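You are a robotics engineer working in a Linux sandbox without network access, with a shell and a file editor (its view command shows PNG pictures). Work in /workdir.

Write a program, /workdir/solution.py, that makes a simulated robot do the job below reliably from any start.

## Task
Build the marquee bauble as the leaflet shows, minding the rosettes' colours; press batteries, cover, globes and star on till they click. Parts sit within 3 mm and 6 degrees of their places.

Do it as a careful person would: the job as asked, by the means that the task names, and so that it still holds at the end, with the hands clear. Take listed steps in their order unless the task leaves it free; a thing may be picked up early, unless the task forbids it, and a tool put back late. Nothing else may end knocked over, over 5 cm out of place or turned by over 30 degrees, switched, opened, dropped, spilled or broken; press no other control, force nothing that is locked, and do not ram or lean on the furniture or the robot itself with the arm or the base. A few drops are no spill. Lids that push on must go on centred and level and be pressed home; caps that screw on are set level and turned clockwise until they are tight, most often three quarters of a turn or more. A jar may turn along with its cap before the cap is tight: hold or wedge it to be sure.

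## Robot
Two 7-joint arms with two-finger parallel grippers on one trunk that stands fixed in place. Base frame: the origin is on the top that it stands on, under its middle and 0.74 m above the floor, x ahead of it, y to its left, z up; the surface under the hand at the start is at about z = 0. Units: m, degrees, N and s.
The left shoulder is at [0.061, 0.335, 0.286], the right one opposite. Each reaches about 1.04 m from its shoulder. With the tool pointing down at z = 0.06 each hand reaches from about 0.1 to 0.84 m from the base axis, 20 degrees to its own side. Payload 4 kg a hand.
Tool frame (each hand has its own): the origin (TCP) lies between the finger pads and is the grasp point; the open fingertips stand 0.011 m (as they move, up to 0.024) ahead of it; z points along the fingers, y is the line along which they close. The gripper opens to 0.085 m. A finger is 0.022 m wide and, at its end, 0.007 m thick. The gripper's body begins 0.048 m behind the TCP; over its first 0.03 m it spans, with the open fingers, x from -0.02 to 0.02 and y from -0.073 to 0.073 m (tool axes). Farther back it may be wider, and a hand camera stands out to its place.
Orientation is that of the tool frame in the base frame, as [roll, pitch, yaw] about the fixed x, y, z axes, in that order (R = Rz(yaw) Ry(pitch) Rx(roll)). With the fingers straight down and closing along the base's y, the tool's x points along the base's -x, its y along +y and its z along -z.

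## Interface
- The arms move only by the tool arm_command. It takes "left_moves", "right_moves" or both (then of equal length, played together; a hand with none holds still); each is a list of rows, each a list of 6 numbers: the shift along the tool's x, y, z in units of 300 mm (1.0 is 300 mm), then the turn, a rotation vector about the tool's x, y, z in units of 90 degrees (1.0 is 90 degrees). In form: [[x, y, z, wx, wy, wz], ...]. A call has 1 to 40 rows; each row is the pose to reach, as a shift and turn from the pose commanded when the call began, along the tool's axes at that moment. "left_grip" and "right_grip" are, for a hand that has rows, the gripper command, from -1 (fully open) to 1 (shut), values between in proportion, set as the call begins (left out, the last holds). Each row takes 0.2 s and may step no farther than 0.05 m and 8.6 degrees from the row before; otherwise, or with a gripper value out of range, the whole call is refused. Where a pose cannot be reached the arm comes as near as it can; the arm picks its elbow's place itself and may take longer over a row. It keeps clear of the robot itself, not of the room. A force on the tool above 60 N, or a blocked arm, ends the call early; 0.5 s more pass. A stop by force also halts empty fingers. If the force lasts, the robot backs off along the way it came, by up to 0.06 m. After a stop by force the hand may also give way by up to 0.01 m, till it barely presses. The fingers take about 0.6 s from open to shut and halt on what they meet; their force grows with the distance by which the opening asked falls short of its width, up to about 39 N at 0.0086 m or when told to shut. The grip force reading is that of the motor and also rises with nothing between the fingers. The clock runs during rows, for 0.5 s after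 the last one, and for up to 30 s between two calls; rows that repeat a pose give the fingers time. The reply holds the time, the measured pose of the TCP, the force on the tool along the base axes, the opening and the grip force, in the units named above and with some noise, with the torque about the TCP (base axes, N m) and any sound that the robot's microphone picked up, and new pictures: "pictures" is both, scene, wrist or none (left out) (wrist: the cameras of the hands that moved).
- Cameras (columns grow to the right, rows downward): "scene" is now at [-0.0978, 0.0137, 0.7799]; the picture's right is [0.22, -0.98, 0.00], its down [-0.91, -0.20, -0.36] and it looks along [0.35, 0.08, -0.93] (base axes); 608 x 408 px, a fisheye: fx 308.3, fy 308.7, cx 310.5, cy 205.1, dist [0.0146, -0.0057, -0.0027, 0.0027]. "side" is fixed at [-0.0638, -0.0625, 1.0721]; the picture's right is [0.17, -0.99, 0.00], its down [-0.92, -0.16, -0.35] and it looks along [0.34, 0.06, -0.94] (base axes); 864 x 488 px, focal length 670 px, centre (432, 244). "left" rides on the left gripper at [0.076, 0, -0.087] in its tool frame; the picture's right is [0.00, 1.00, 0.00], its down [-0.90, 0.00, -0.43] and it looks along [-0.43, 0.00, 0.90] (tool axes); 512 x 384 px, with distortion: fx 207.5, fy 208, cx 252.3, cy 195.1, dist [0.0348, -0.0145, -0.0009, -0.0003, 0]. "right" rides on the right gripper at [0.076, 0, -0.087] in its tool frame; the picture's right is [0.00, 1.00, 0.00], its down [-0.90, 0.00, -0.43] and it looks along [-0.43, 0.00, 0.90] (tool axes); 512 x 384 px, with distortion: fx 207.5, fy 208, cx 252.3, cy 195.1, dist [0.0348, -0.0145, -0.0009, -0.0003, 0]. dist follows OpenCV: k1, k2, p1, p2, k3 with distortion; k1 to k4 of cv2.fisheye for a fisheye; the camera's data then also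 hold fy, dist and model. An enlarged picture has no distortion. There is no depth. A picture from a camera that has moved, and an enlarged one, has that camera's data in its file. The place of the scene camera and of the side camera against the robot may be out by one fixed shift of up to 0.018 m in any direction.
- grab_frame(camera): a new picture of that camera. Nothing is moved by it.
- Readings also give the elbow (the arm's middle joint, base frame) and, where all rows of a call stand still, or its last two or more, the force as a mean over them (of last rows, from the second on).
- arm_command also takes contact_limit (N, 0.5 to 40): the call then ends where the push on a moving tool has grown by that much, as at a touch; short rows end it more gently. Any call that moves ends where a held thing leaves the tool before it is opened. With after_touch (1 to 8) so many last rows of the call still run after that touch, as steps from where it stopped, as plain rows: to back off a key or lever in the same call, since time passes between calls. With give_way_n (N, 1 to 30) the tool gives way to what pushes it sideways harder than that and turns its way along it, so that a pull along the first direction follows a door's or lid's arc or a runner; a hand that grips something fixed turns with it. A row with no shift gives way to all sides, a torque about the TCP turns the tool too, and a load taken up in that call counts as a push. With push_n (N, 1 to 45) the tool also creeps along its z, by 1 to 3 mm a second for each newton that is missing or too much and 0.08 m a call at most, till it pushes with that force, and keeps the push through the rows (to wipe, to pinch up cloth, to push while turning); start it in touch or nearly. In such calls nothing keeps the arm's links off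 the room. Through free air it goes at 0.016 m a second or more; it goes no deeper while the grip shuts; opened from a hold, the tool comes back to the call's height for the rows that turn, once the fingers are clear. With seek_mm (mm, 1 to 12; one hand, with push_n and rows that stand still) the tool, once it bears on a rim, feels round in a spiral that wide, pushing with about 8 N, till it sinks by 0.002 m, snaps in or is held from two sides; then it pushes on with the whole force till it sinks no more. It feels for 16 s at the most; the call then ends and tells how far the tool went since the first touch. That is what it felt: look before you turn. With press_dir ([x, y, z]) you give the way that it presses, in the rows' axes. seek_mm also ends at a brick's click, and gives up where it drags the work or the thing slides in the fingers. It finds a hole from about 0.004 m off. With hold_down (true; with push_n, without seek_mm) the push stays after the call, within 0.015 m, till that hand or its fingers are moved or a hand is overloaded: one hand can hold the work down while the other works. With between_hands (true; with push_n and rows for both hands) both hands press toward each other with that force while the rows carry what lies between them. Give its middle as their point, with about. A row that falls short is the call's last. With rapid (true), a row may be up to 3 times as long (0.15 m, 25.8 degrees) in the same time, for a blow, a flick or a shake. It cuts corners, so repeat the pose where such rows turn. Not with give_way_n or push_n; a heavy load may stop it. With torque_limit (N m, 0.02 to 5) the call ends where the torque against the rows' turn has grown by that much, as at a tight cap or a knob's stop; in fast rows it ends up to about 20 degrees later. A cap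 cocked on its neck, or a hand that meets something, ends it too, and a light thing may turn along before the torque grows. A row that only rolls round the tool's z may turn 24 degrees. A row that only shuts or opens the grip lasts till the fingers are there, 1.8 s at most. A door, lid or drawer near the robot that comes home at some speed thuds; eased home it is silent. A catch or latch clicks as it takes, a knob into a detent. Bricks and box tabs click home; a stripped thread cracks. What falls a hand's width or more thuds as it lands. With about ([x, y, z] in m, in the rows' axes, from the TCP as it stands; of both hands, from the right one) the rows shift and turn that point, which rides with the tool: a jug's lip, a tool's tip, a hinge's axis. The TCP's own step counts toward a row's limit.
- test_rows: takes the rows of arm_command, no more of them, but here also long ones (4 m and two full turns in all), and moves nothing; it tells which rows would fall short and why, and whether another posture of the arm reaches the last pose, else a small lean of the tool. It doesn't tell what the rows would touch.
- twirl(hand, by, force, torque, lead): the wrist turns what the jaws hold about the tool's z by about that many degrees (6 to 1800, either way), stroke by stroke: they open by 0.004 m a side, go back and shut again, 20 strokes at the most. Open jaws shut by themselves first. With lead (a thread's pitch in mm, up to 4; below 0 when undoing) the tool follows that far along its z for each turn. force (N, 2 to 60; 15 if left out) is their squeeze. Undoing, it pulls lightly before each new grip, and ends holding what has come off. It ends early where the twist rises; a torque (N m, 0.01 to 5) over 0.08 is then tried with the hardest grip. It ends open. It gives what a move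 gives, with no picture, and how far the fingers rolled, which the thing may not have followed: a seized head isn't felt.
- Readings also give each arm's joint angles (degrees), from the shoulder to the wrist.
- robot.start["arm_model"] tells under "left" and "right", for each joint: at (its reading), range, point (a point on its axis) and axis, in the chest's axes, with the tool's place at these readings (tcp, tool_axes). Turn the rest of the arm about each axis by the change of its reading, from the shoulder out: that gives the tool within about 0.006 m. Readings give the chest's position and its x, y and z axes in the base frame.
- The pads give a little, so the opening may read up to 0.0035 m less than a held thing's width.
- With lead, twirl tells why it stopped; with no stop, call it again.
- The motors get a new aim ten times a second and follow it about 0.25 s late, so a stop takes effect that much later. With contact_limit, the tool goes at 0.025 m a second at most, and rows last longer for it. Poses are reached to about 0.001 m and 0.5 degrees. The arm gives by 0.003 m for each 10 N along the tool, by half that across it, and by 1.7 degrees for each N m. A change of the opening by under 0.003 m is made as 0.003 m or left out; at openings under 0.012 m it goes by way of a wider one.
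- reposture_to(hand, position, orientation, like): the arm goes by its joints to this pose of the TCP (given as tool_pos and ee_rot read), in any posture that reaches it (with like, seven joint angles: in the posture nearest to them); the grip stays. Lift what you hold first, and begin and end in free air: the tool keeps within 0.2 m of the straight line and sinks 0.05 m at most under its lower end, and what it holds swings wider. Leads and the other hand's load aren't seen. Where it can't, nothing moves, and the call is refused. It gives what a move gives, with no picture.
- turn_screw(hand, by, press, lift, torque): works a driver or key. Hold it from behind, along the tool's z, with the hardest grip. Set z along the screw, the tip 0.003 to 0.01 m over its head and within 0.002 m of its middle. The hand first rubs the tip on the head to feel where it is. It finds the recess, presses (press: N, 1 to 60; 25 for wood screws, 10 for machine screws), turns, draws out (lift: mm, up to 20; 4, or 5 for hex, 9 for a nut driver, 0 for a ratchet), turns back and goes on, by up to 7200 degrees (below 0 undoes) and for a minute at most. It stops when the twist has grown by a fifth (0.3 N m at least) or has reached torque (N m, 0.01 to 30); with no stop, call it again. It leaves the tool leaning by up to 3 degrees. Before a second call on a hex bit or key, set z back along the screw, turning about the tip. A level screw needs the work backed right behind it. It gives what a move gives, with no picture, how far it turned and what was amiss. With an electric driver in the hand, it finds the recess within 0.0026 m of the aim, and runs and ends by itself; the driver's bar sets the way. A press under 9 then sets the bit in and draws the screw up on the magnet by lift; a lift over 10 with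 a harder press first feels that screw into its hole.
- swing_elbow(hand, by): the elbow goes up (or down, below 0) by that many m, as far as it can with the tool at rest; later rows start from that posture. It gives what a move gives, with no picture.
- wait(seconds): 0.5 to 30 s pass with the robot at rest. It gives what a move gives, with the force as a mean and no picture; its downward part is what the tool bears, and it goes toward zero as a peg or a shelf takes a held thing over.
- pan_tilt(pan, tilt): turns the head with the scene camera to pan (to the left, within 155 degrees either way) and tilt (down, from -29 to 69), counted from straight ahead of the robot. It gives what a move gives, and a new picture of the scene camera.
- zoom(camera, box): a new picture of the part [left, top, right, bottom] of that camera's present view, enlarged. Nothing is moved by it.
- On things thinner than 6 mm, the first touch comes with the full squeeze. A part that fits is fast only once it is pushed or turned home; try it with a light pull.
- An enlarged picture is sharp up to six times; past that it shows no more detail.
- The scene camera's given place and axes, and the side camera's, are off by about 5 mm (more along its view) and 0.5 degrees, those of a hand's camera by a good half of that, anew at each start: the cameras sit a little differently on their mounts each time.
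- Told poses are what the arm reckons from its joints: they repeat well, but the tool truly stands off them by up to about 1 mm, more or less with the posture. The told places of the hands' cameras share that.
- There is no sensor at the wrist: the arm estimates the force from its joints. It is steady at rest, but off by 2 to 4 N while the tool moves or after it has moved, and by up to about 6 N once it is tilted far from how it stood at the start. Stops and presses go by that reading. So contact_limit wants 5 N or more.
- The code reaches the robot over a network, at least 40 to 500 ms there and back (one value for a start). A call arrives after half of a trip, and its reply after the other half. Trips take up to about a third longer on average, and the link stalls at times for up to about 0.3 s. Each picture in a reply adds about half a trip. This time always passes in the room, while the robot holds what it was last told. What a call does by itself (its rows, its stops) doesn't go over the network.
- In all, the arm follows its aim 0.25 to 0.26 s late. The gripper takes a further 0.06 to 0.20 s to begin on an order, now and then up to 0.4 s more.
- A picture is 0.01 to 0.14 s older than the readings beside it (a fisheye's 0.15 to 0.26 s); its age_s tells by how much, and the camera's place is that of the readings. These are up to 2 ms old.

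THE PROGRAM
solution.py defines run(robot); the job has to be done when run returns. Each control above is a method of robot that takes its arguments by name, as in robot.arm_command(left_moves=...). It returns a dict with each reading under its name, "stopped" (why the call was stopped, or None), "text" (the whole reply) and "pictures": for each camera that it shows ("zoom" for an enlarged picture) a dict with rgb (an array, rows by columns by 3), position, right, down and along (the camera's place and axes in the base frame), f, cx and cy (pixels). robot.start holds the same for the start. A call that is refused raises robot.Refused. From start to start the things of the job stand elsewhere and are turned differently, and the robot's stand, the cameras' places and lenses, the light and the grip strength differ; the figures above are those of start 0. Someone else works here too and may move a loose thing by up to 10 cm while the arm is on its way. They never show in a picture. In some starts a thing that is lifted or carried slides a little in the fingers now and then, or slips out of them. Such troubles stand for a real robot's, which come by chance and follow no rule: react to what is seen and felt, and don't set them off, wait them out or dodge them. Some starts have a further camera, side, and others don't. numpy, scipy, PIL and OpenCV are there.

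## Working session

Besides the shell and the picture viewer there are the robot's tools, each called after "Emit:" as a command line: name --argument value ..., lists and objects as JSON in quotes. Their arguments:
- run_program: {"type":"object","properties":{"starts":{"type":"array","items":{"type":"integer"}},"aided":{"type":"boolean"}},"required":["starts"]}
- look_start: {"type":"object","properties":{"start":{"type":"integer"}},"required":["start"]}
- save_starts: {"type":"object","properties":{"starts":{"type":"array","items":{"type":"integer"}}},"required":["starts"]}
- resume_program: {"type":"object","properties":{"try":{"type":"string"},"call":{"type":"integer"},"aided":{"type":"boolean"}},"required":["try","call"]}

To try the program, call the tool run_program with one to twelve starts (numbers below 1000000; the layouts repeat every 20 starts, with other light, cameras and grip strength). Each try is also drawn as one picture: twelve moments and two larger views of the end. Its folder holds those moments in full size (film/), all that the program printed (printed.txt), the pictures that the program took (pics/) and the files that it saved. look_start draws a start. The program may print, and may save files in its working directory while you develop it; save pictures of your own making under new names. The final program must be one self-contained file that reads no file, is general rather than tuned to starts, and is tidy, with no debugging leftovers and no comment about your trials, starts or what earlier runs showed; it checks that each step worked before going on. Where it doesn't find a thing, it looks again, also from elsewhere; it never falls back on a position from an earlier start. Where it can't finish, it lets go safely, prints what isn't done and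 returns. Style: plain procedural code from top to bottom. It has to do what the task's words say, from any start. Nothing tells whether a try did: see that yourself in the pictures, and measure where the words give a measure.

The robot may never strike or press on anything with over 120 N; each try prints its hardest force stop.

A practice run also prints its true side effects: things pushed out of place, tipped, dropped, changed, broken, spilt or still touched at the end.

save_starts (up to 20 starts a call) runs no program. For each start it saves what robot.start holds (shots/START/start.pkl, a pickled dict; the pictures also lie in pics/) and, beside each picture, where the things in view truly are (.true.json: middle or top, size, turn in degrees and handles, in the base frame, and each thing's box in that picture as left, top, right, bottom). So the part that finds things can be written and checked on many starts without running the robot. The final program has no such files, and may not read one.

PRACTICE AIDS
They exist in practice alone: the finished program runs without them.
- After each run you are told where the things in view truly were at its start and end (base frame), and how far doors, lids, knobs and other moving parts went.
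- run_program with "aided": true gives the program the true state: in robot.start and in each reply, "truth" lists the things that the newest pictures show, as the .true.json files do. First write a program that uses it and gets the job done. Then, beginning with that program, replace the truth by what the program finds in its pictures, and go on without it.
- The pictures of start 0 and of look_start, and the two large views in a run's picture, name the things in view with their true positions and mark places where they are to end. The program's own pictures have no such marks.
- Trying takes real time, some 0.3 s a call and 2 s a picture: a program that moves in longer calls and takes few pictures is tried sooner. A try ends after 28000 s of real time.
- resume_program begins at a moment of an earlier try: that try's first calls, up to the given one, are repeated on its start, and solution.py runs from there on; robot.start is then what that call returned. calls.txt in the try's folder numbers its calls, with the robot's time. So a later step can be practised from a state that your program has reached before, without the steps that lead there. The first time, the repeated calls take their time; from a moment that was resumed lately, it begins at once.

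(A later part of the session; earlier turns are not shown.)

```bash
cd /workdir/my/src; cat h_plan.py i_look.py
```

```text
# ---------------------------------------------------------------- planning

def obstacles():
    """What stands around, as upright prisms: outline, top, middle and radius."""
    things = [(name, site["tray"] @ seat) for name, seat in placed]
    things += [(name, pose) for name in loose for score, pose in loose[name] if score > SURE_SCORE]
    pieces = [apply(site["mat"], MAT)] + [apply(site["tray"], corners) for corners in tray_solids()] + bumps
    pieces += [apply(pose, corners) for name, pose in things for _, corners in SHAPES[name]]
    middles = [corners[:, :2].mean(axis=0) for corners in pieces]
    return [(hull_of(corners[:, :2]), corners[:, 2].max(), middle, np.linalg.norm(corners[:, :2] - middle, axis=1).max())
            for corners, middle in zip(pieces, middles)]


@functools.cache
def hand_points(width):
    grids = []
    for corners in hand_blocks(width):
        ranges = zip(corners.min(axis=0), corners.max(axis=0))
        grids.append(np.meshgrid(*[np.linspace(low, high, int(min((high - low) / 0.007, 7)) + 2) for low, high in ranges]))
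    return np.concatenate([np.stack(grid, axis=-1).reshape(-1, 3) for grid in grids])


def clearance(pose, width, around):
    """The hand's least gap to anything, in millimetres, up to ROOMY. Heights are known well, so they count fourfold."""
    points = apply(pose, hand_points(width))
    x, y, z = apply(np.linalg.inv(site["mat"]), points).T / MM
    leaflet = np.max([0.87 * (LEAFLET_AHEAD + LEAFLET_SLOPE * z - x), np.abs(y) - LEAFLET_HALF, z - LEAFLET_TOP], axis=0)
    gap = min(ROOMY, 4 * z.min(), leaflet.min() - 5, WALL_AHEAD - x.max() - 5)
    points = points[z < 70]
    for (_, corners, _, normals), top, middle, radius in around:
        near = points[(points[:, 2] < top + ROOMY * MM / 4) & (np.hypot(*(points[:, :2] - middle).T) < radius + ROOMY * MM)]
        if len(near):
            aside = (near[:, :2] @ normals.T - (corners * normals).sum(axis=1)).max(axis=1)
            gap = min(gap, np.maximum(aside, 4 * (near[:, 2] - top)).min() / MM)
    return gap


def effort(hand, pose):
    """The cost of taking this hand to the pose: a wrist near its stop or folded back, much turning, a long way."""
    lean, angle = lean_of(-pose[:3, 2]), twist(hand, pose)
    turning = abs(angle - twist(hand, aim[hand])) + np.linalg.norm(lean - lean_of(-aim[hand][:3, 2]))
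    folded = lean @ unit((SHOULDER[hand] - pose[:3, 3])[:2])
    return (max(0.0, abs(angle) - 135) / 2 + max(0.0, folded - 10) / 2 + turning / 60 + min(turning, 20) / 10
            + 10 * np.linalg.norm((pose - aim[hand])[:3, 3]) + 80 * max(0.0, -SIDE[hand] * pose[1, 3] - 0.1))


def ranked(options, least):
    """The options (cost, hand, pose, width, ...) that are within reach and clear of things, the best first."""
    around = obstacles()
    queue = [(cost + effort(hand, pose), number, False)
             for number, (cost, hand, pose, *_) in enumerate(options) if within_reach(hand, pose)]
    heapq.heapify(queue)
    while queue:
        cost, number, rated = heapq.heappop(queue)
        if rated:
            yield options[number]
        elif (gap := clearance(*options[number][2:4], around)) > least:
            heapq.heappush(queue, (cost + ROOMY - gap, number, True))


def among(hand, pose, known):
    """Whether much the same pose of this hand is in the list."""
    return any(hand == other and np.abs((pose - one) * [1, 1, 1, 6]).max() < 0.2 for other, one in known)


def choose(robot, options, least=4.0):
    """The best of the options that the arm can get to, if need be from its usual posture; or None."""
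    for afresh in (False, True):
        refused = []
        for option in itertools.islice(ranked(options, least), 300):
            _, hand, pose, *_ = option
            if among(hand, pose, refused + shunned):
                continue
            make_room(robot, hand)
            if afresh and hand not in dict(refused):
                park(robot, hand, afresh)
            if can_follow(robot, hand, route(hand, raised(pose)) + [pose]):
                return option
            refused.append((hand, pose))
        if not refused:
            break
    return None


def tilt_of(pose):
    return np.linalg.norm(lean_of(pose[:3, 2]))


def lies_flat(name, pose):
    return name == "globe" and tilt_of(pose) > 25


def rolled_upright(pose, up):
    """The pose rolled about its x axis till its z axis is as near to up as it gets."""
    side = unit(np.cross(up, pose[:3, 0]))
    return frame(pose[:3, 3], np.column_stack([pose[:3, 0], side, np.cross(pose[:3, 0], side)]))


def ways_to_hold_lying(pose):
    """For a globe on its side: best from its crown, so that it can be stood up; else anyhow, also end to end."""
    crown, middle = heading(pose[:3, 2]), pose[:3, 3]
    for side, spin, roll in itertools.product((0, 180, 20, -20, 160, 200), (0, -6, 6, -12, 12), range(-45, 36, 4)):
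        lean = tilt_of(pose) + roll
        cost = abs(lean - 52) / 3 if side == 0 and lean <= STANDING_LEAN else 40 + abs(roll) / 3 + abs(wrap(side, 180)) / 2
        axes = turn(pose[:3, 2] * spin) @ tool_axes(crown + side) @ turn([0, roll, 0])
        yield cost + abs(spin) / 2, axes, middle, GRIPS["globe"][1]
    for side, roll in itertools.product((90, 270, 75, 105, 255, 285), range(-45, 46, 5)):
        axes = tool_axes(crown + side) @ turn([0, roll, 0])
        yield 48 + abs(roll) / 3 + abs(wrap(side - 90, 180)) / 2, axes, middle - 0.0035 * level(crown), GLOBE_LENGTH + 1


def ways_to_hold(name, pose):
    """Costs, the tool's axes, and the points and widths at which the thing can be taken."""
    point, width, _, _, sides, most = GRIPS[name]
    spins = (0, -5, 5, -10, 10) if name == "battery" else (0,)
    copies = range(0, 360, 72) if name == "star" else (0,)
    if name == "battery":
        pose = rolled_upright(pose, UP)
    elif sides is ROUND:
        pose = frame(pose[:3, 3], leaning(lean_of(pose[:3, 2])))
    for copy, side, spin, roll in itertools.product(copies, sides, spins, range(-most, most + 1, 5)):
        base = pose @ spun(copy)
        axes = base[:3, :3] @ turn([spin, 0, 0]) @ tool_axes(side) @ turn([0, roll, 0])
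        yield abs(roll) + abs(spin) / 2, axes, apply(base, np.array(point) * MM), width


def plan_grasp(robot, name, pose):
    """The hand, the tool's pose and the opening with which to take the thing, and its width there; or None."""
    ways, depths = ways_to_hold_lying(pose) if lies_flat(name, pose) else ways_to_hold(name, pose), GRIPS[name][3]
    options = []
    for (cost, axes, point, width), depth in itertools.product(ways, depths):
        tool = frame(point - (fingertip(width * MM) - depth * MM) * axes[:, 2], axes)
        options += [(cost + 2 * (depths[0] - depth) + (14 - room) / 2, hand, tool, (width + room) * MM, width)
                    for hand in HANDS for room in (14, 7)]
    best = choose(robot, options, least=1.0)
    return best and best[1:]


# ---------------------------------------------------------------- looking around

def note(name, score, pose):
    """Remembers where a thing lies, in place of what was known about that spot."""
    apart = 1.3 * size_of(name)
    others = [entry for entry in loose.get(name, []) if np.linalg.norm((entry[1] - pose)[:2, 3]) > apart]
    loose[name] = sorted(others + [(score, pose)], key=lambda entry: -entry[0])


def note_all(name, found):
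    for score, quality, pose in sorted(found, key=lambda entry: entry[0]):
        if quality > 0.35:
            note(name, score, pose)


def lying_at(name, point):
    """The point at the height that such a thing has when it lies there: on the mat, the table or in the tray."""
    ground = 0 if within(hull_of(apply(site["mat"], MAT)[:, :2]), point[None, :2])[0] else -6
    if np.linalg.norm(point[:2] - site["tray"][:2, 3]) < 0.095:
        ground = 21 if "insert" in dict(placed) else 3
    return np.append(point[:2], (RESTS[name][0] + ground) * MM)


def plausible(name, pose):
    return abs(pose[2, 3] - lying_at(name, pose[:3, 3])[2]) < 0.026


def scene_pictures(robot):
    """Three overlapping views of the table with the arms out of the way, each with its middle."""
    for hand in HANDS:
        park(robot, hand)
    middles = [np.array([0.35, y, 0.0]) for y in (0.0, 0.36, -0.36)]
    corners = [(x, y, 0.01) for x in (-0.29, 0.29) for y in (-0.22, 0.22)]
    return [(zoom_on(robot, "scene", middle + corners, 0.02), middle) for middle in middles]


def free_spots(picture):
    """Places on the mat where there is nothing but mat."""
    cell = 2.0
    xs, ys = np.arange(-107, 185, cell), np.arange(-260, 260, cell)
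    points = apply(site["mat"], np.stack(np.meshgrid(xs, ys, [6.0], indexing="ij"), axis=-1)[:, :, 0] * MM)
    pixels = project(picture, eye(picture), points).astype(np.float32)
    rgb = cv2.medianBlur(cv2.remap(picture["rgb"], pixels[..., 0], pixels[..., 1], cv2.INTER_LINEAR), 3) + 12.0
    ratio = np.log(rgb / np.median(rgb, axis=(0, 1)))
    bare = (np.ptp(ratio, axis=2) < 0.2) & (np.abs(ratio.mean(axis=2) + 0.1) < 0.4)
    room = cv2.distanceTransform(np.pad(bare, 1).astype(np.uint8), cv2.DIST_L2, 5)[1:-1, 1:-1] * cell
    room += np.linspace(0, 0.01, room.size).reshape(room.shape)
    return list(points[(room == maximum_filter(room, 13)) & (room > 24)])


def survey(robot, names):
    """Notes anew where the scene camera sees these things."""
    views = scene_pictures(robot)
    site["spots"] = free_spots(views[0][0])
    for name in names:
        loose[name] = []
        most = 10 if name == "globe" else 3
        note_all(name, [entry for picture, middle in views
                        for entry in sightings(picture, name, middle + UP * (RESTS[name][0] - 3) * MM, 0.3, most)])


def sweep(robot, names):
    """Looks the table over for these things with the hands' cameras."""
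    for x, y in itertools.product((0.44, 0.22), (0.5, 0.3, 0.1, -0.1, -0.3, -0.5)):
        middle = np.array([x, y, 0.0])
        options = [(np.hypot(*lean) / 3, hand, looking_at(middle, 0.28, yaw, lean), FULL_OPENING)
                   for hand in HANDS for yaw in range(0, 360, 45) for lean in ((0, 0), (20, 0))]
        best = choose(robot, options)
        if best and travel(robot, best[1], best[2], FULL_OPENING):
            picture = zoom_on(robot, best[1], middle, 0.16)
            for name in names:
                note_all(name, sightings(picture, name, lying_at(name, middle), 0.14, 4))


def stands(pose):
    """Whether a globe's ball is too high up for the globe to be lying on its side."""
    return pose[2, 3] > lying_at("globe", pose[:3, 3])[2] + 3.5 * MM


def refit_globe(pictures, pose):
    """A globe stands on its neck or lies on its side: its height tells which, and its outline where the neck points."""
    best = fit(pictures, SHAPES["globe"], pose, SLACK["globe"])
    if best[1] < 0.93 or not lies_flat("globe", best[0]):
        starts = [resting("globe", best[0][:3, 3], yaw) for yaw in range(0, 360, 30)]
        best = max((fit(pictures, SHAPES["globe"], start, SLACK["globe"], spans=(4, 2, 0.8)) for start in starts),
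                   key=lambda one: one[1])
    upright = fit(pictures, SHAPES["globe"], frame(best[0][:3, 3]), (9, 9, 6, 0.01, 0.01, 0.01), spans=(2.5, 1.5, 0.8))
    return upright if stands(upright[0]) and upright[1] > best[1] - 0.15 else best


def refit(pictures, name, pose):
    """The best fit of the thing near the pose, from other tilts too if it fits badly."""
    if name == "globe":
        return refit_globe(pictures, pose)
    best = fit(pictures, SHAPES[name], pose, SLACK[name])
    for angle in range(0, 360, 60):
        if best[1] < 0.78:
            start = frame(best[0][:3, 3], leaning(15 * level(angle)) @ pose[:3, :3])
            other = fit(pictures, SHAPES[name], start, SLACK[name], spans=(5, 3, 1.5, 0.8))
            best = other if other[1] > best[1] + 0.02 else best
    return best


def inspect(robot, hand, name, guess, reach):
    """A close look for the thing within reach of the guess: its pose and the picture, or None.
    Others of its kind that show up are noted."""
    picture = zoom_on(robot, hand, guess[:3, 3], size_of(name) + reach)
    found = sightings(picture, name, lying_at(name, guess[:3, 3]), reach, 3)
    fits = [refit([picture], name, pose) for _, quality, pose in found if quality > 0.35]
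    good = [pose for pose, quality in fits if quality > GOOD_FIT and plausible(name, pose)]
    good.sort(key=lambda pose: np.linalg.norm((pose - guess)[:2, 3]))
    for pose in good[::-1]:
        note(name, 1.0, pose)
    if not good:
        return None
    loose[name] = [entry for entry in loose[name] if entry[1] is not good[0]]
    return good[0], picture


def tray_points():
    return np.concatenate([apply(site["tray"], corners) for _, corners in SHAPES["tray"]])


def spot_tray(picture, middle, reach):
    """Finds the tray in a wide picture; False if it is not there."""
    found = [entry for entry in sightings(picture, "tray", middle, reach, 3) if entry[1] > 0.3]
    if found:
        site["tray"] = found[0][2]
    return bool(found)


def find_tray(robot):
    """Finds the tray with the scene camera."""
    return any(spot_tray(picture, middle, 0.3) for picture, middle in scene_pictures(robot))


def look_at_tray(robot, hand, yaw, lean=(0.0, 0.0)):
    """A picture of the whole tray from above, or None."""
    make_room(robot, hand)
    if not travel(robot, hand, looking_at(apply(site["tray"], [0.02, 0, 0.025]), 0.22, yaw, lean)):
        return None
    return zoom_on(robot, hand, tray_points(), 0.01)


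def sight_posts(robot, hand):
    """Finds the tray exactly by its rim, box and posts; gives the picture, or None."""
    picture = look_at_tray(robot, hand, -SIDE[hand] * 110)
    if picture is None or not spot_tray(picture, site["tray"][:3, 3], 0.12):
        return None
    tray, quality = fit([picture], SHAPES["posts"], site["tray"], SLACK["tray"], spans=(5, 3, 1.5, 0.8, 0.8))
    if quality > 0.5:
        site["tray"] = tray
    return picture


def calibrate(robot, hand):
    """Finds how this hand's camera sits, from three views of the posts."""
    lens[hand] = np.zeros(6)
    pictures = [sight_posts(robot, hand), look_at_tray(robot, hand, -SIDE[hand] * 180),
                look_at_tray(robot, hand, -SIDE[hand] * 90, 20 * level(SIDE[hand] * 80)[:2]),
                look_at_tray(robot, hand, -SIDE[hand] * 20)]
    if None in pictures:
        return False
    site["tray"], quality = fit(pictures, SHAPES["posts"], site["tray"], SLACK["tray"] + LENS_SLACK,
                                spans=(7, 5, 3, 1.5, 0.8, 0.8))
    return quality > 0.55


def get_bearings(robot):
    """Finds the tray and calibrates the cameras on it."""
    turn_head(robot, 0, 62)
    if not find_tray(robot):
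        return False
    seen = site["mat"] = site["tray"]
    if not all(calibrate(robot, hand) or calibrate(robot, hand) for hand in HANDS):
        return False
    lens["scene"] = np.append((site["tray"] - seen)[:2, 3] / MM, np.zeros(4))
    site["mat"] = site["tray"]
    return True
```

```bash
cd /workdir/my/src; cat j_work.py
```

```text
# ---------------------------------------------------------------- taking things

def first_view(robot, hand, ready, width):
    """A pose beside the one from which the hand closes in, for a look from another side."""
    around = obstacles()
    for shift in ((-0.05, 0, -0.03), (0, 0.05, -0.03), (0, -0.05, -0.03), (0.04, 0, -0.04)):
        pose = raised(ready @ frame(shift))
        if within_reach(hand, pose) and clearance(pose, width, around) > 5 and can_follow(robot, hand, route(hand, pose)):
            return pose
    return raised(ready)


def close_in(robot, name, pose, known):
    """Brings a hand in line with the thing, looking as it goes. Gives the grasp and the thing's pose, or None."""
    earlier, checked = [], False
    for _ in range(9):
        plan = plan_grasp(robot, name, pose)
        if plan is None:
            return None
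        hand, grasp, spread, _ = plan
        ready = grasp @ frame([0, 0, -STAND_OFF])
        distance, angle = off_by(hand, ready)
        if checked and distance < 0.02 and angle < 17:
            return plan, pose
        there = distance < 0.09 and angle < 30
        there = there or travel(robot, hand, raised(ready) if known else first_view(robot, hand, ready, spread), spread)
        if not there or (known and not move(robot, hand, ready, spread)):
            shunned.append((hand, grasp))
            continue
        if known:
            picture = zoom_on(robot, hand, pose[:3, 3], size_of(name) + 0.012)
            seen, _ = refit(earlier + [picture], name, pose)
            if agreement(picture, SHAPES[name], seen) > GOOD_FIT and plausible(name, seen):
                earlier, pose, checked = [picture], seen, True
                continue
        found = inspect(robot, hand, name, pose, 0.04) or inspect(robot, hand, name, pose, 0.13)
        if found is None:
            return None
        pose, earlier, known, checked = found[0], [found[1]], True, False
    return None


def holding():
    hand, squeeze = held["hand"], GRIPS[held["name"]][2]
    return latest[hand + "_grasp_force"] > 4 and -min(squeeze - 0.5, 4.5) < opening(hand) / MM - held["width"] < 3


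def note_bump(hand):
    """Remembers that something lies under one of the fingertips."""
    for corners in finger_blocks(opening(hand))[::3]:
        tip = apply(measured(hand), corners)
        tip[:, 2] = tip[:, 2].min()
        bumps.append(tip)


def pick_up(robot, name, pose, known):
    """Takes the thing that lies at or near this pose and lifts it; False if that did not work."""
    bumps.clear()
    shunned.clear()
    for _ in range(3):
        found = close_in(robot, name, pose, known)
        if found is None:
            return False
        (hand, grasp, spread, width), pose = found
        along, known = grasp[:3, 2], True
        move(robot, hand, shifted(grasp, -0.032 * along), spread)
        home_in(robot, hand, shifted(grasp, -0.02 * along), along)
        if feel(robot, hand, grasp) > 2.5:
            note_bump(hand)
        else:
            tool = measured(hand)
            set_grip(robot, hand, (width - GRIPS[name][2]) * MM)
            centred = shifted(np.linalg.inv(tool) @ pose, [0, -(np.linalg.inv(tool) @ grasp)[1, 3], 0])
            held.update(name=name, hand=hand, width=width, pose=centred, origin=tool)
            if holding():
                move(robot, hand, shifted(aim[hand], UP * 0.02), step=0.01)
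                rise(robot, hand)
            if holding():
                bumps.clear()
                return True
            held.clear()
            set_grip(robot, hand, spread)
        back_off(robot, hand, (grasp - measured(hand))[:3, 3] - STAND_OFF * along)
    return False


def fetch(robot, name):
    """Picks up a thing of this kind, wherever it lies; False if none can be found and taken."""
    for hand in filter(turned_over, HANDS):
        park(robot, hand)
    for search in (None, survey, sweep, survey):
        if search:
            search(robot, [name])
        for _ in range(6):
            if loose.get(name):
                score, pose = loose[name].pop(0)
                if pick_up(robot, name, pose, score > 1):
                    return True
    return False


# ---------------------------------------------------------------- putting things down

def let_go(robot, room):
    """Opens the fingers by this many millimetres and gives the pose of what they held."""
    pose = measured(held["hand"]) @ held["pose"]
    set_grip(robot, held["hand"], (held["width"] + room) * MM)
    held.clear()
    return pose


def lose(robot):
    """Notes that the thing has slipped out, somewhere under the hand."""
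    name = held["name"]
    pose = let_go(robot, 14.0)
    note(name, 0.99, resting(name, lying_at(name, pose[:3, 3]), heading(pose[:3, 0])))


def put_down(robot, tool):
    """Sets the thing in hand down with the tool at this pose, and notes it as the next one to take."""
    name, hand = held["name"], held["hand"]
    if holding() and travel(robot, hand, raised(tool)) and holding() and move(robot, hand, shifted(tool, UP * 0.014)):
        feel(robot, hand, shifted(tool, -UP * 0.0005))
    if holding():
        note(name, 2.0, let_go(robot, 16.0))
        move(robot, hand, aim[hand] @ frame([0, 0, -0.03]), step=0.015)
    else:
        lose(robot)


def stand_up(robot):
    """Stands the globe in hand on its neck on a free spot. Where the grip doesn't allow that, it lays the globe
    there so that the hand can come at its crown."""
    hand, inside, options = held["hand"], held["pose"], []
    standing = np.linalg.norm(lean_of(-inside[:3, 2])) < STANDING_LEAN + 3 and inside[0, 2] > 0
    for spot, yaw in itertools.product(site["spots"], range(0, 360, 15)):
        cost = 30 * np.linalg.norm(spot - site["tray"][:3, 3])
        if standing:
            tool = hardest = frame(spot + UP * 0.0195, turn(UP * yaw)) @ np.linalg.inv(inside)
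        else:
            tool = frame(spot + UP * 0.0135 - tool_axes(yaw) @ inside[:3, 3], tool_axes(yaw))
            crown = heading((tool @ inside)[:3, 2])
            hardest = frame(spot + UP * 0.0135, tool_axes(crown, 26 * level(crown)[:2])) @ frame([0, 0, -0.017])
            cost += effort(hand, tool)
        if within_reach(hand, tool):
            options.append((cost, hand, hardest, (held["width"] + 16) * MM, tool))
    best = choose(robot, options, least=8.0) or choose(robot, options)
    put_down(robot, best[4] if best else held["origin"])


# ---------------------------------------------------------------- building things in

def marks_of(name, seat):
    """What shows where the seat is: shapes in the tray's frame, each with a point to look at and a margin."""
    box = (SHAPES["tray"], (BOX_AHEAD, 0), 0.07)
    if name == "star":
        return [box, ([("wood", cylinder(8.75, 21, 39))], (0, 0), 0.03)]
    if name in ("battery", "cover"):
        return [box]
    return [] if name == "insert" else [([("gold", disc(2.2, 34, seat[:2, 3] / MM))], seat[:2, 3] / MM, 0.025)]


def sight_seat(robot, seat):
    """Brings the tray's pose up to date by a close look at the seat, past the thing in hand; False if it isn't there."""
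    name, hand = held["name"], held["hand"]
    for shape, place, margin in marks_of(name, seat):
        point, tool = apply(site["tray"], np.append(place, 33) * MM), tool_for(site["tray"] @ seat)
        aside = level(yaw_and_lean(tool)[0]) * (0.065 if name == "cover" else 0.045)
        if not travel(robot, hand, raised(shifted(tool, point - (site["tray"] @ seat)[:3, 3] - aside))):
            return False
        picture = zoom_on(robot, hand, point, margin)
        picture["blinds"] += [apply(measured(hand) @ held["pose"], corners) for _, corners in SHAPES[name]]
        slack, best = (4, 4, 0.01, 0.01, 0.01, 3 if shape is SHAPES["tray"] else 0.01), (None, 0.0)
        for x, y in itertools.product((0, -5, 5), repeat=2):
            if best[1] < 0.75:
                start = shifted(site["tray"], np.array([x, y, 0]) * MM)
                best = max(best, fit([picture], shape, start, slack, spans=(3.5, 2.5, 1.5, 0.8)), key=lambda one: one[1])
        if best[1] < 0.55:
            return False
        site["tray"] = best[0]
    return True


def sight_held(robot):
    """Measures how the thing sits in the fingers; gives the picture, or None if it doesn't show."""
    name, hand = held["name"], held["hand"]
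    tool = measured(hand)
    pose = tool @ held["pose"]
    picture = zoom_on(robot, hand, pose[:3, 3], size_of(name) + 0.012)
    shape, give = (SHAPES[name][:1] + [(None, SHAPES[name][1][1])], 0.01) if name == "globe" else (SHAPES[name], 1)
    best = fit([picture], shape, pose, (1, 0.5, 1.5, 0.5 * give, give, 2 * give), tool[:3, :3])
    for down, tip in itertools.product((0, 4, 8), (0, -12, 12, -30, 30)):
        if best[1] < GOOD_FIT:
            start = nudged(pose, np.array([0, 0, down, 0, tip * give, 0]), tool[:3, :3])
            slack = (4, 0.5, 4, give, 10 * give, 6 * give)
            other = fit([picture], shape, start, slack, tool[:3, :3], spans=(6, 4, 2.5, 1.5, 0.8))
            best = other if other[1] > best[1] + 0.04 else best
    if best[1] < 0.5:
        return None
    held["pose"] = np.linalg.inv(tool) @ best[0]
    return picture


def read_direction(picture):
    """Turns the frame of the thing in hand, so that it tells where a battery's nub is or how the insert's plaid runs."""
    tool, inside = measured(held["hand"]), held["pose"]
    if held["name"] == "battery":
        inside = inside @ spun(0 if inside[0, 0] > 0 else 180)
        blue = tinted(picture, TINTS["blue"][0])
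        nub, body = (np.median(sample(blue, project(picture, eye(picture), apply(tool @ inside, points))))
                     for points in (block((24.5, 25.2), (-1, 0, 1), -1, 1), cylinder(5, 23.9, 24.2)[:, [2, 0, 1]]))
        held["pose"] = inside @ spun(0 if nub < 0.55 * body else 180)
    else:
        xs, ys = np.meshgrid(np.arange(14, 42, 0.5), np.arange(-30, 30, 0.5), indexing="ij")
        ahead = spun(heading(inside[0, :3]))
        points = apply(tool @ inside @ ahead, np.stack([xs, ys, 0 * xs], axis=-1) * MM)
        rise_x, rise_y = np.gradient(sample(tinted(picture, TINTS["light"][0]), project(picture, eye(picture), points)))
        stripes = heading(ahead[:3, 0]) + np.angle(((rise_x + 1j * rise_y) ** 4).sum(), deg=True) / 4
        held["pose"] = inside @ spun(min((0, 60, 120), key=lambda angle: abs(wrap(stripes - angle - 45, 90))))


def tool_for(goal):
    """The tool's pose that has the thing in hand at the goal."""
    inside = rolled_upright(held["pose"], -UP) if held["name"] == "battery" else held["pose"]
    return goal @ np.linalg.inv(inside)


def choose_seat(robot, seat):
    """Of the ways round in which the thing in hand fits the seat, the best for the hand; or None."""
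    name, hand = held["name"], held["hand"]
    if name in ("battery", "insert"):
        picture = sight_held(robot)
        if picture is None:
            return None
        read_direction(picture)
    seats = [seat @ spun(yaw) for yaw in range(0, 360, SEATS[name][3])]
    options = [(0, hand, tool_for(site["tray"] @ one), (held["width"] + 6) * MM, one) for one in seats]
    best = choose(robot, options, least=-100)
    return best and best[4]


def lower_into(robot, seat, offset):
    """Lowers the thing in hand into the seat: True once it rests there, False if it is in the way, None if unseen."""
    hand, lead = held["hand"], SEATS[held["name"]][1]
    if not sight_seat(robot, seat) and not (holding() and find_tray(robot) and sight_seat(robot, seat)):
        return None
    goal = shifted(site["tray"] @ seat, offset)
    if not (travel(robot, hand, raised(tool_for(goal))) and holding()):
        return None
    move(robot, hand, shifted(tool_for(goal), UP * (lead + 16) * MM), step=0.02)
    if not holding() or sight_held(robot) is None:
        return None
    home_in(robot, hand, shifted(tool_for(goal), UP * (lead + 4) * MM), -UP)
    beyond = 1 if SEATS[held["name"]][2] is None else 6
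    if feel(robot, hand, shifted(tool_for(goal), -UP * beyond * MM), 6.0) - beyond < 0.4 * lead + 1:
        return True
    back_off(robot, hand, UP * 0.03)
    return False


def press(robot, hand, top):
    """Presses on a point with shut fingers, harder and harder unless they slide off; True once it has clicked."""
    before = len(clicks)
    touching = frame(top + UP * fingertip(0), tool_axes(yaw_and_lean(aim[hand])[0]))
    move(robot, hand, shifted(touching, UP * 0.018))
    set_grip(robot, hand, 0.0)
    home_in(robot, hand, shifted(touching, UP * 0.006), -UP)
    feel(robot, hand, shifted(touching, -UP * 0.01), 6.0)
    for force in (12, 20, 28, 36, 45, 45):
        if len(clicks) == before and np.linalg.norm((measured(hand) - touching)[:2, 3]) < 5 * MM:
            play(robot, hand, [aim[hand]] * 6, push_n=force)
    back_off(robot, hand, UP * 0.04)
    return len(clicks) > before


def lies_in(robot, hand, name, seat):
    """Whether a look shows the thing lying in its seat."""
    goal = site["tray"] @ seat
    move(robot, hand, raised(shifted(aim[hand], -0.03 * aim[hand][:3, 0])), 0.06)
    pose, quality = refit([zoom_on(robot, hand, goal[:3, 3], size_of(name) + 0.012)], name, goal)
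    aside, above = np.linalg.norm((pose - goal)[:2, 3]) / MM, abs((pose - goal)[2, 3]) / MM
    return quality > 0.55 and above < 4 and tilt_of(pose) < 8 and aside < (4 if name == "globe" else 8)


def set_in(robot, seat):
    """Puts the thing in hand into its seat; True if it is heard or seen to be home."""
    name, hand, before = held["name"], held["hand"], len(clicks)
    seat, resting_there = choose_seat(robot, seat), None
    for offset in [np.zeros(3)] + [0.9 * MM * level(angle) for angle in range(0, 360, 90)]:
        resting_there = None if seat is None else lower_into(robot, seat, offset)
        if resting_there is not False:
            break
    if not resting_there:
        put_down(robot, held["origin"])
        return False
    pose, top = let_go(robot, 5.0), SEATS[name][2]
    back_off(robot, hand, -0.022 * aim[hand][:3, 2])
    home = len(clicks) > before and top is not None
    if not home and (name in ("battery", "cover") or lies_in(robot, hand, name, seat)):
        home = top is None or press(robot, hand, pose[:3, 3] + UP * top * MM)
    if home:
        placed.append((name, seat))
    else:
        note(name, 0.99, pose)
    return home


def build_in(robot, name, seat):
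    """Fetches a thing of this kind and puts it into the seat; False if that can't be done."""
    for _ in range(12 if name == "globe" else 6):
        if name == "insert" and sight_posts(robot, "left") is None and find_tray(robot):
            sight_posts(robot, "left")
        if not fetch(robot, name):
            return False
        if lies_flat(name, held["origin"] @ held["pose"]):
            stand_up(robot)
        elif set_in(robot, seat):
            return True
    return False


def leaflet_stages():
    """The leaflet's steps in their order: in each, the parts with their seats in the tray's frame."""
    rosettes = ("gold rosette", "green rosette", "red rosette") * 2
    stages = [[("battery", (BOX_AHEAD + slot, 0), -90) for slot in (12.7, -12.7)], [("cover", (BOX_AHEAD, 0), 0)],
              [("insert", (0, 0), 0)], [(name, post, 0) for name, post in zip(rosettes, POSTS)],
              [("globe", post, 0) for post in POSTS], [("star", (0, 0), 0)]]
    return [[(name, frame(np.append(place, SEATS[name][0]) * MM) @ spun(yaw)) for name, place, yaw in stage]
            for stage in stages]


def build(robot, stages):
    """Works through the stages, taking off the list what is done, till all is done or a step fails."""
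    while stages:
        survey(robot, dict.fromkeys(name for stage in stages for name, _ in stage))
        while stages[0]:
            if not build_in(robot, *stages[0][0]):
                return
            stages[0].pop(0)
        stages.pop(0)


def run(robot):
    latest.update(robot.start)
    plains.update(robot.start["pictures"])
    for hand in HANDS:
        aim[hand] = measured(hand)
    stages = leaflet_stages()
    try:
        if get_bearings(robot):
            build(robot, stages)
    except robot.Refused as refusal:
        print(f"The robot refused a move: {refusal}")
    with contextlib.suppress(robot.Refused):
        if held:
            put_down(robot, held["origin"])
        for hand in HANDS:
            park(robot, hand)
    left = [name for stage in stages for name, _ in stage]
    print("Not done: " + ", ".join(left) if left else "The bauble is built.")
```

```bash
cd /workdir/my/src; cat b_geom.py c_motion.py d_camera.py
```

```text
# ---------------------------------------------------------------- geometry

def unit(vector):
    return vector / np.linalg.norm(vector, axis=-1, keepdims=True)


def wrap(angle, period=360.0):
    return (angle + period / 2) % period - period / 2


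def heading(vector):
    return np.degrees(np.arctan2(vector[1], vector[0]))


def level(angle):
    """The level unit vector with that heading."""
    return np.array([np.cos(np.radians(angle)), np.sin(np.radians(angle)), 0.0])


def turn(vector):
    """The rotation matrix of a rotation vector in degrees."""
    return Rotation.from_rotvec(vector, degrees=True).as_matrix()


def turn_vector(matrix):
    return Rotation.from_matrix(matrix).as_rotvec(degrees=True)


def frame(position, axes=None):
    """A pose as a 4 x 4 matrix."""
    pose = np.eye(4)
    pose[:3, 3] = position
    if axes is not None:
        pose[:3, :3] = axes
    return pose


def apply(pose, points):
    return np.asarray(points) @ pose[:3, :3].T + pose[:3, 3]


def shifted(pose, shift):
    return frame(shift) @ pose


def spun(angle):
    """A turn about the z axis, as a pose."""
    return frame(np.zeros(3), turn(UP * angle))


def leaning(lean):
    """The rotation that tips the vertical towards the level vector lean, by its length in degrees."""
    return turn([-lean[1], lean[0], 0.0])


def lean_of(axis):
    """The lean that tips the vertical onto this axis."""
    sine = np.hypot(axis[0], axis[1])
    return axis[:2] / max(sine, 1e-9) * np.degrees(np.arctan2(sine, axis[2]))


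def tool_axes(yaw, lean=(0.0, 0.0)):
    """Fingers down, the camera on the side that yaw points to, the wrist leaning towards lean."""
    return leaning(lean) @ np.column_stack([level(yaw), level(yaw - 90), -UP])


def yaw_and_lean(pose):
    lean = lean_of(-pose[:3, 2])
    return heading(leaning(lean).T @ pose[:3, 0]), lean


def wrist_of(pose):
    return pose[:3, 3] - WRIST_BEHIND_TCP * pose[:3, 2]


def fingertip(opening):
    """How far the fingertips stand ahead of the TCP."""
    return np.interp(opening, [0, 0.015, 0.027, 0.042, 0.06, 0.085], [24, 24, 23.5, 22, 19, 11]) * MM


# ---------------------------------------------------------------- moving

def measured(hand):
    axes = Rotation.from_euler("xyz", latest[hand + "_ee_rot"], degrees=True).as_matrix()
    return frame(latest[hand + "_tool_pos"], axes)


def opening(hand):
    return latest[hand + "_opening"]


def twist(hand, pose):
    """About what the last joint reads at this pose."""
    bearing = heading(wrist_of(pose) - SHOULDER[hand])
    return wrap(SIDE[hand] * (bearing - yaw_and_lean(pose)[0]) - 20)


def within_reach(hand, pose):
    distance = np.linalg.norm(wrist_of(pose) - SHOULDER[hand])
    return WRIST_REACH[0] <= distance <= WRIST_REACH[1] and SIDE[hand] * pose[1, 3] > -CROSSING


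def stretch(start, goal, step, sweep, extra_turn=0.0):
    """Poses from start to goal, at most step apart and turning by at most sweep."""
    yaw, lean = yaw_and_lean(start)
    goal_yaw, goal_lean = yaw_and_lean(goal)
    yaw_change = wrap(goal_yaw - yaw) + extra_turn
    shift = goal[:3, 3] - start[:3, 3]
    angle = abs(yaw_change) + np.linalg.norm(goal_lean - lean)
    count = int(max(1, np.ceil(np.linalg.norm(shift) / step), np.ceil(angle / sweep)))
    return [frame(start[:3, 3] + part * shift, tool_axes(yaw + part * yaw_change, lean + part * (goal_lean - lean)))
            for part in np.arange(1, count + 1) / count]


def route(hand, goal):
    """A way through free air that keeps the wrist off the shoulder and its last joint off the stops."""
    start = aim[hand]
    now = latest[hand + "_joint angles"][6]
    bearings = [heading(wrist_of(pose) - SHOULDER[hand]) for pose in (start, goal)]
    yaw_change = wrap(yaw_and_lean(goal)[0] - yaw_and_lean(start)[0])
    then = now + wrap(twist(hand, start) - now) + SIDE[hand] * (wrap(bearings[1] - bearings[0]) - yaw_change)
    poses = stretch(start, goal, 0.05, 15.0, SIDE[hand] * (then - wrap(then)))
    for pose in poses[:-1]:
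        gap = wrist_of(pose) - SHOULDER[hand]
        least = np.sqrt(max(WRIST_REACH[0] ** 2 - gap[2] ** 2, 0.0))
        pose[:2, 3] += unit(gap[:2]) * max(0.0, least - np.linalg.norm(gap[:2]))
    return [pose for pair in zip([start] + poses, poses) for pose in stretch(*pair, 0.08, 20.0)]


def as_rows(start, poses):
    rows, before = [], np.zeros(3)
    for pose in poses:
        step = np.linalg.inv(start) @ pose
        vector = turn_vector(step[:3, :3])
        other = vector - 360 * vector / max(np.linalg.norm(vector), 1e-9)
        before = other if np.linalg.norm(other - before) < np.linalg.norm(vector - before) - 90 else vector
        rows.append([float(value) for value in np.concatenate([step[:3, 3] / 0.3, before / 90])])
    return rows


def can_follow(robot, hand, poses):
    """Whether the arm gets through these poses, and can still turn a little either way at the last."""
    poses = poses[::-1][::1 + len(poses) // 38][::-1] + [poses[-1] @ spun(angle) for angle in (8, -8)]
    return "fall short" not in robot.test_rows(**{hand + "_moves": as_rows(aim[hand], poses)})["text"]


def play(robot, hand, poses, width=None, **options):
    """One arm_command through these poses; keeps track of the commanded pose."""
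    start, goal = aim[hand], poses[-1]
    if width is not None:
        options[hand + "_grip"] = float(np.clip(1 - 2 * width / FULL_OPENING, -1, 1))
    reply = robot.arm_command(**{hand + "_moves": as_rows(start, poses)}, **options)
    latest.update(reply)
    if re.search(r"heard:.*(snap|click)", reply["text"]):
        clicks.append(reply["time_s"])
    now = measured(hand)
    way = goal[:3, 3] - start[:3, 3]
    if reply["stopped"] and "row's line" in reply["stopped"] and np.linalg.norm(way) > MM:
        aim[hand] = frame(start[:3, 3] + unit(way) * ((now - start)[:3, 3] @ unit(way)), goal[:3, :3])
    elif reply["stopped"]:
        aim[hand] = now
    else:
        aim[hand] = goal
    return reply


def off_by(hand, pose):
    """How far the tool stands from a pose, in metres and degrees."""
    gap = np.linalg.inv(pose) @ measured(hand)
    return np.linalg.norm(gap[:3, 3]), np.linalg.norm(turn_vector(gap[:3, :3]))


def follow(robot, hand, poses, width=None, **options):
    """Plays a way of any length and comes to rest; False if the tool did not get there."""
    poses = poses + poses[-1:]
    while poses:
        turned = np.cumsum([np.linalg.norm(turn_vector(a[:3, :3].T @ b[:3, :3]))
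                            for a, b in zip([aim[hand]] + poses, poses)])
        count = min(40, np.searchsorted(turned, 170.0))
        if play(robot, hand, poses[:count], width, **options)["stopped"]:
            return False
        poses = poses[count:]
    distance, angle = off_by(hand, aim[hand])
    if distance > 3 * MM or angle > 2:
        aim[hand] = measured(hand)
        return False
    return True


def move(robot, hand, goal, width=None, step=0.03):
    """Goes straight to a pose nearby."""
    return any(follow(robot, hand, stretch(aim[hand], goal, step, 8.0), width) for _ in range(2))


def corrected(hand, goal):
    """The pose to command for a goal nearby, allowing for how far the arm stands off its present aim."""
    return aim[hand] @ np.linalg.inv(measured(hand)) @ goal


def home_in(robot, hand, goal, way):
    """Comes up to a pose along this way, in two steps that take out the arm's error."""
    return all(move(robot, hand, corrected(hand, shifted(goal, -part * way))) for part in (0.006, 0.0))


def feel(robot, hand, goal, force=7.0):
    """Goes slowly to a pose nearby and stops at a touch; gives how far short of it the tool stands, in millimetres."""
    way, goal_to_command = unit((goal - measured(hand))[:3, 3]), corrected(hand, goal)
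    play(robot, hand, stretch(aim[hand], goal_to_command, 4 * MM, 8.0) + [goal_to_command], contact_limit=force)
    return (goal - measured(hand))[:3, 3] @ way / MM


def back_off(robot, hand, shift):
    """Draws the tool away from where it stands."""
    move(robot, hand, shifted(measured(hand), shift))


def raised(pose):
    return shifted(pose, UP * max(0.0, CARRY_HEIGHT - pose[2, 3]))


def rise(robot, hand):
    if aim[hand][2, 3] < CARRY_HEIGHT - 0.03:
        move(robot, hand, raised(aim[hand]), step=0.04)


def swing(robot, hand, goal, width=None):
    """Goes to a raised pose through free air, and keeps back from the leaflet on the way."""
    rise(robot, hand)
    if np.linalg.norm((goal - aim[hand])[:3]) > 0.3:
        for pose in (aim[hand], goal):
            if pose[0, 3] > 0.53:
                follow(robot, hand, route(hand, shifted(pose, [0.5 - pose[0, 3], 0, 0.02])), rapid=True)
    return any(follow(robot, hand, route(hand, goal), width, rapid=True) for _ in range(2))


def turned_over(hand):
    """Whether the wrist has got into a posture that leaves its joints little room."""
    joints = latest[hand + "_joint angles"]
    return joints[5] < 0 or abs(joints[4]) > 135


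def park(robot, hand, afresh=False):
    """Takes the hand out of the way, and if need be the arm back to its usual posture."""
    goal = frame([0.33, SIDE[hand] * 0.50, 0.30], tool_axes(-SIDE[hand] * 90))
    there = off_by(hand, goal)[0] < 0.02 or swing(robot, hand, goal)
    if afresh or not there or turned_over(hand):
        angles = Rotation.from_matrix(goal[:3, :3]).as_euler("xyz", degrees=True)
        with contextlib.suppress(robot.Refused):
            latest.update(robot.reposture_to(hand=hand, position=goal[:3, 3].tolist(), orientation=angles.tolist(),
                                             like=PARKED_JOINTS))
        aim[hand] = measured(hand)


def travel(robot, hand, goal, width=None):
    """Goes to a raised pose; where the arm falls short of it, once more from its usual posture."""
    if swing(robot, hand, goal, width):
        return True
    park(robot, hand, afresh=True)
    return swing(robot, hand, goal, width)


def set_grip(robot, hand, width):
    play(robot, hand, [aim[hand]], width)


def make_room(robot, hand):
    park(robot, HANDS[1 - HANDS.index(hand)])


# ---------------------------------------------------------------- pictures

def camera_axes(picture):
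    left, _, right = np.linalg.svd(np.column_stack([picture["right"], picture["down"], picture["along"]]))
    return left @ right


def plain_pixels(picture, camera_pose, points):
    """Where points lie in a camera's plain picture, well enough to aim a zoom."""
    x, y, z = apply(np.linalg.inv(camera_pose), points).T
    radius = np.maximum(np.hypot(x, y), 1e-9)
    angle = np.arctan2(radius, z)
    bent = angle if picture.get("model") == "fisheye" else np.tan(np.minimum(angle, 1.2))
    return picture["f"] * np.column_stack([x, y]) * (bent / radius)[:, None] + [picture["cx"], picture["cy"]]


def zoom_on(robot, camera, points, margin):
    """An enlarged picture that shows these points with a margin around them."""
    plain = plains[camera]
    if camera in HANDS:
        camera_pose = measured(camera) @ frame(CAMERA_IN_TOOL, CAMERA_AXES_IN_TOOL)
    else:
        camera_pose = frame(plain["position"], camera_axes(plain))
    points = np.atleast_2d(points)
    pixels = plain_pixels(plain, camera_pose, points)
    size = np.array(plain["rgb"].shape[1::-1], float)
    half = np.ptp(pixels, axis=0) / 2 + plain["f"] * margin / np.linalg.norm(points.mean(0) - camera_pose[:3, 3])
    shape = size if camera in HANDS else np.full(2, size[0])
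    half = np.minimum(shape * max(np.max(half / shape), 1 / 12), size / 2)
    middle = np.clip((pixels.min(0) + pixels.max(0)) / 2, half, size - half)
    box = [int(round(value)) for value in np.concatenate([middle - half, middle + half])]
    picture = robot.zoom(camera=camera, box=box)["pictures"]["zoom"]
    if camera not in HANDS:
        return dict(picture, camera=camera, tool=np.eye(4), blinds=[])
    fingers = [apply(measured(camera), corners) for corners in finger_blocks(opening(camera))]
    return dict(picture, camera=camera, tool=measured(camera), blinds=fingers)


def turn_head(robot, pan, tilt):
    reply = robot.pan_tilt(pan=pan, tilt=tilt)
    latest.update(reply)
    plains["scene"] = reply["pictures"]["scene"]


def looking_at(point, distance, yaw, lean=(0.0, 0.0)):
    """The tool's pose that has the point in the middle of its camera's picture."""
    axes = tool_axes(yaw, lean)
    return frame(point - axes @ (CAMERA_IN_TOOL + distance * CAMERA_AXES_IN_TOOL[:, 2]), axes)
```

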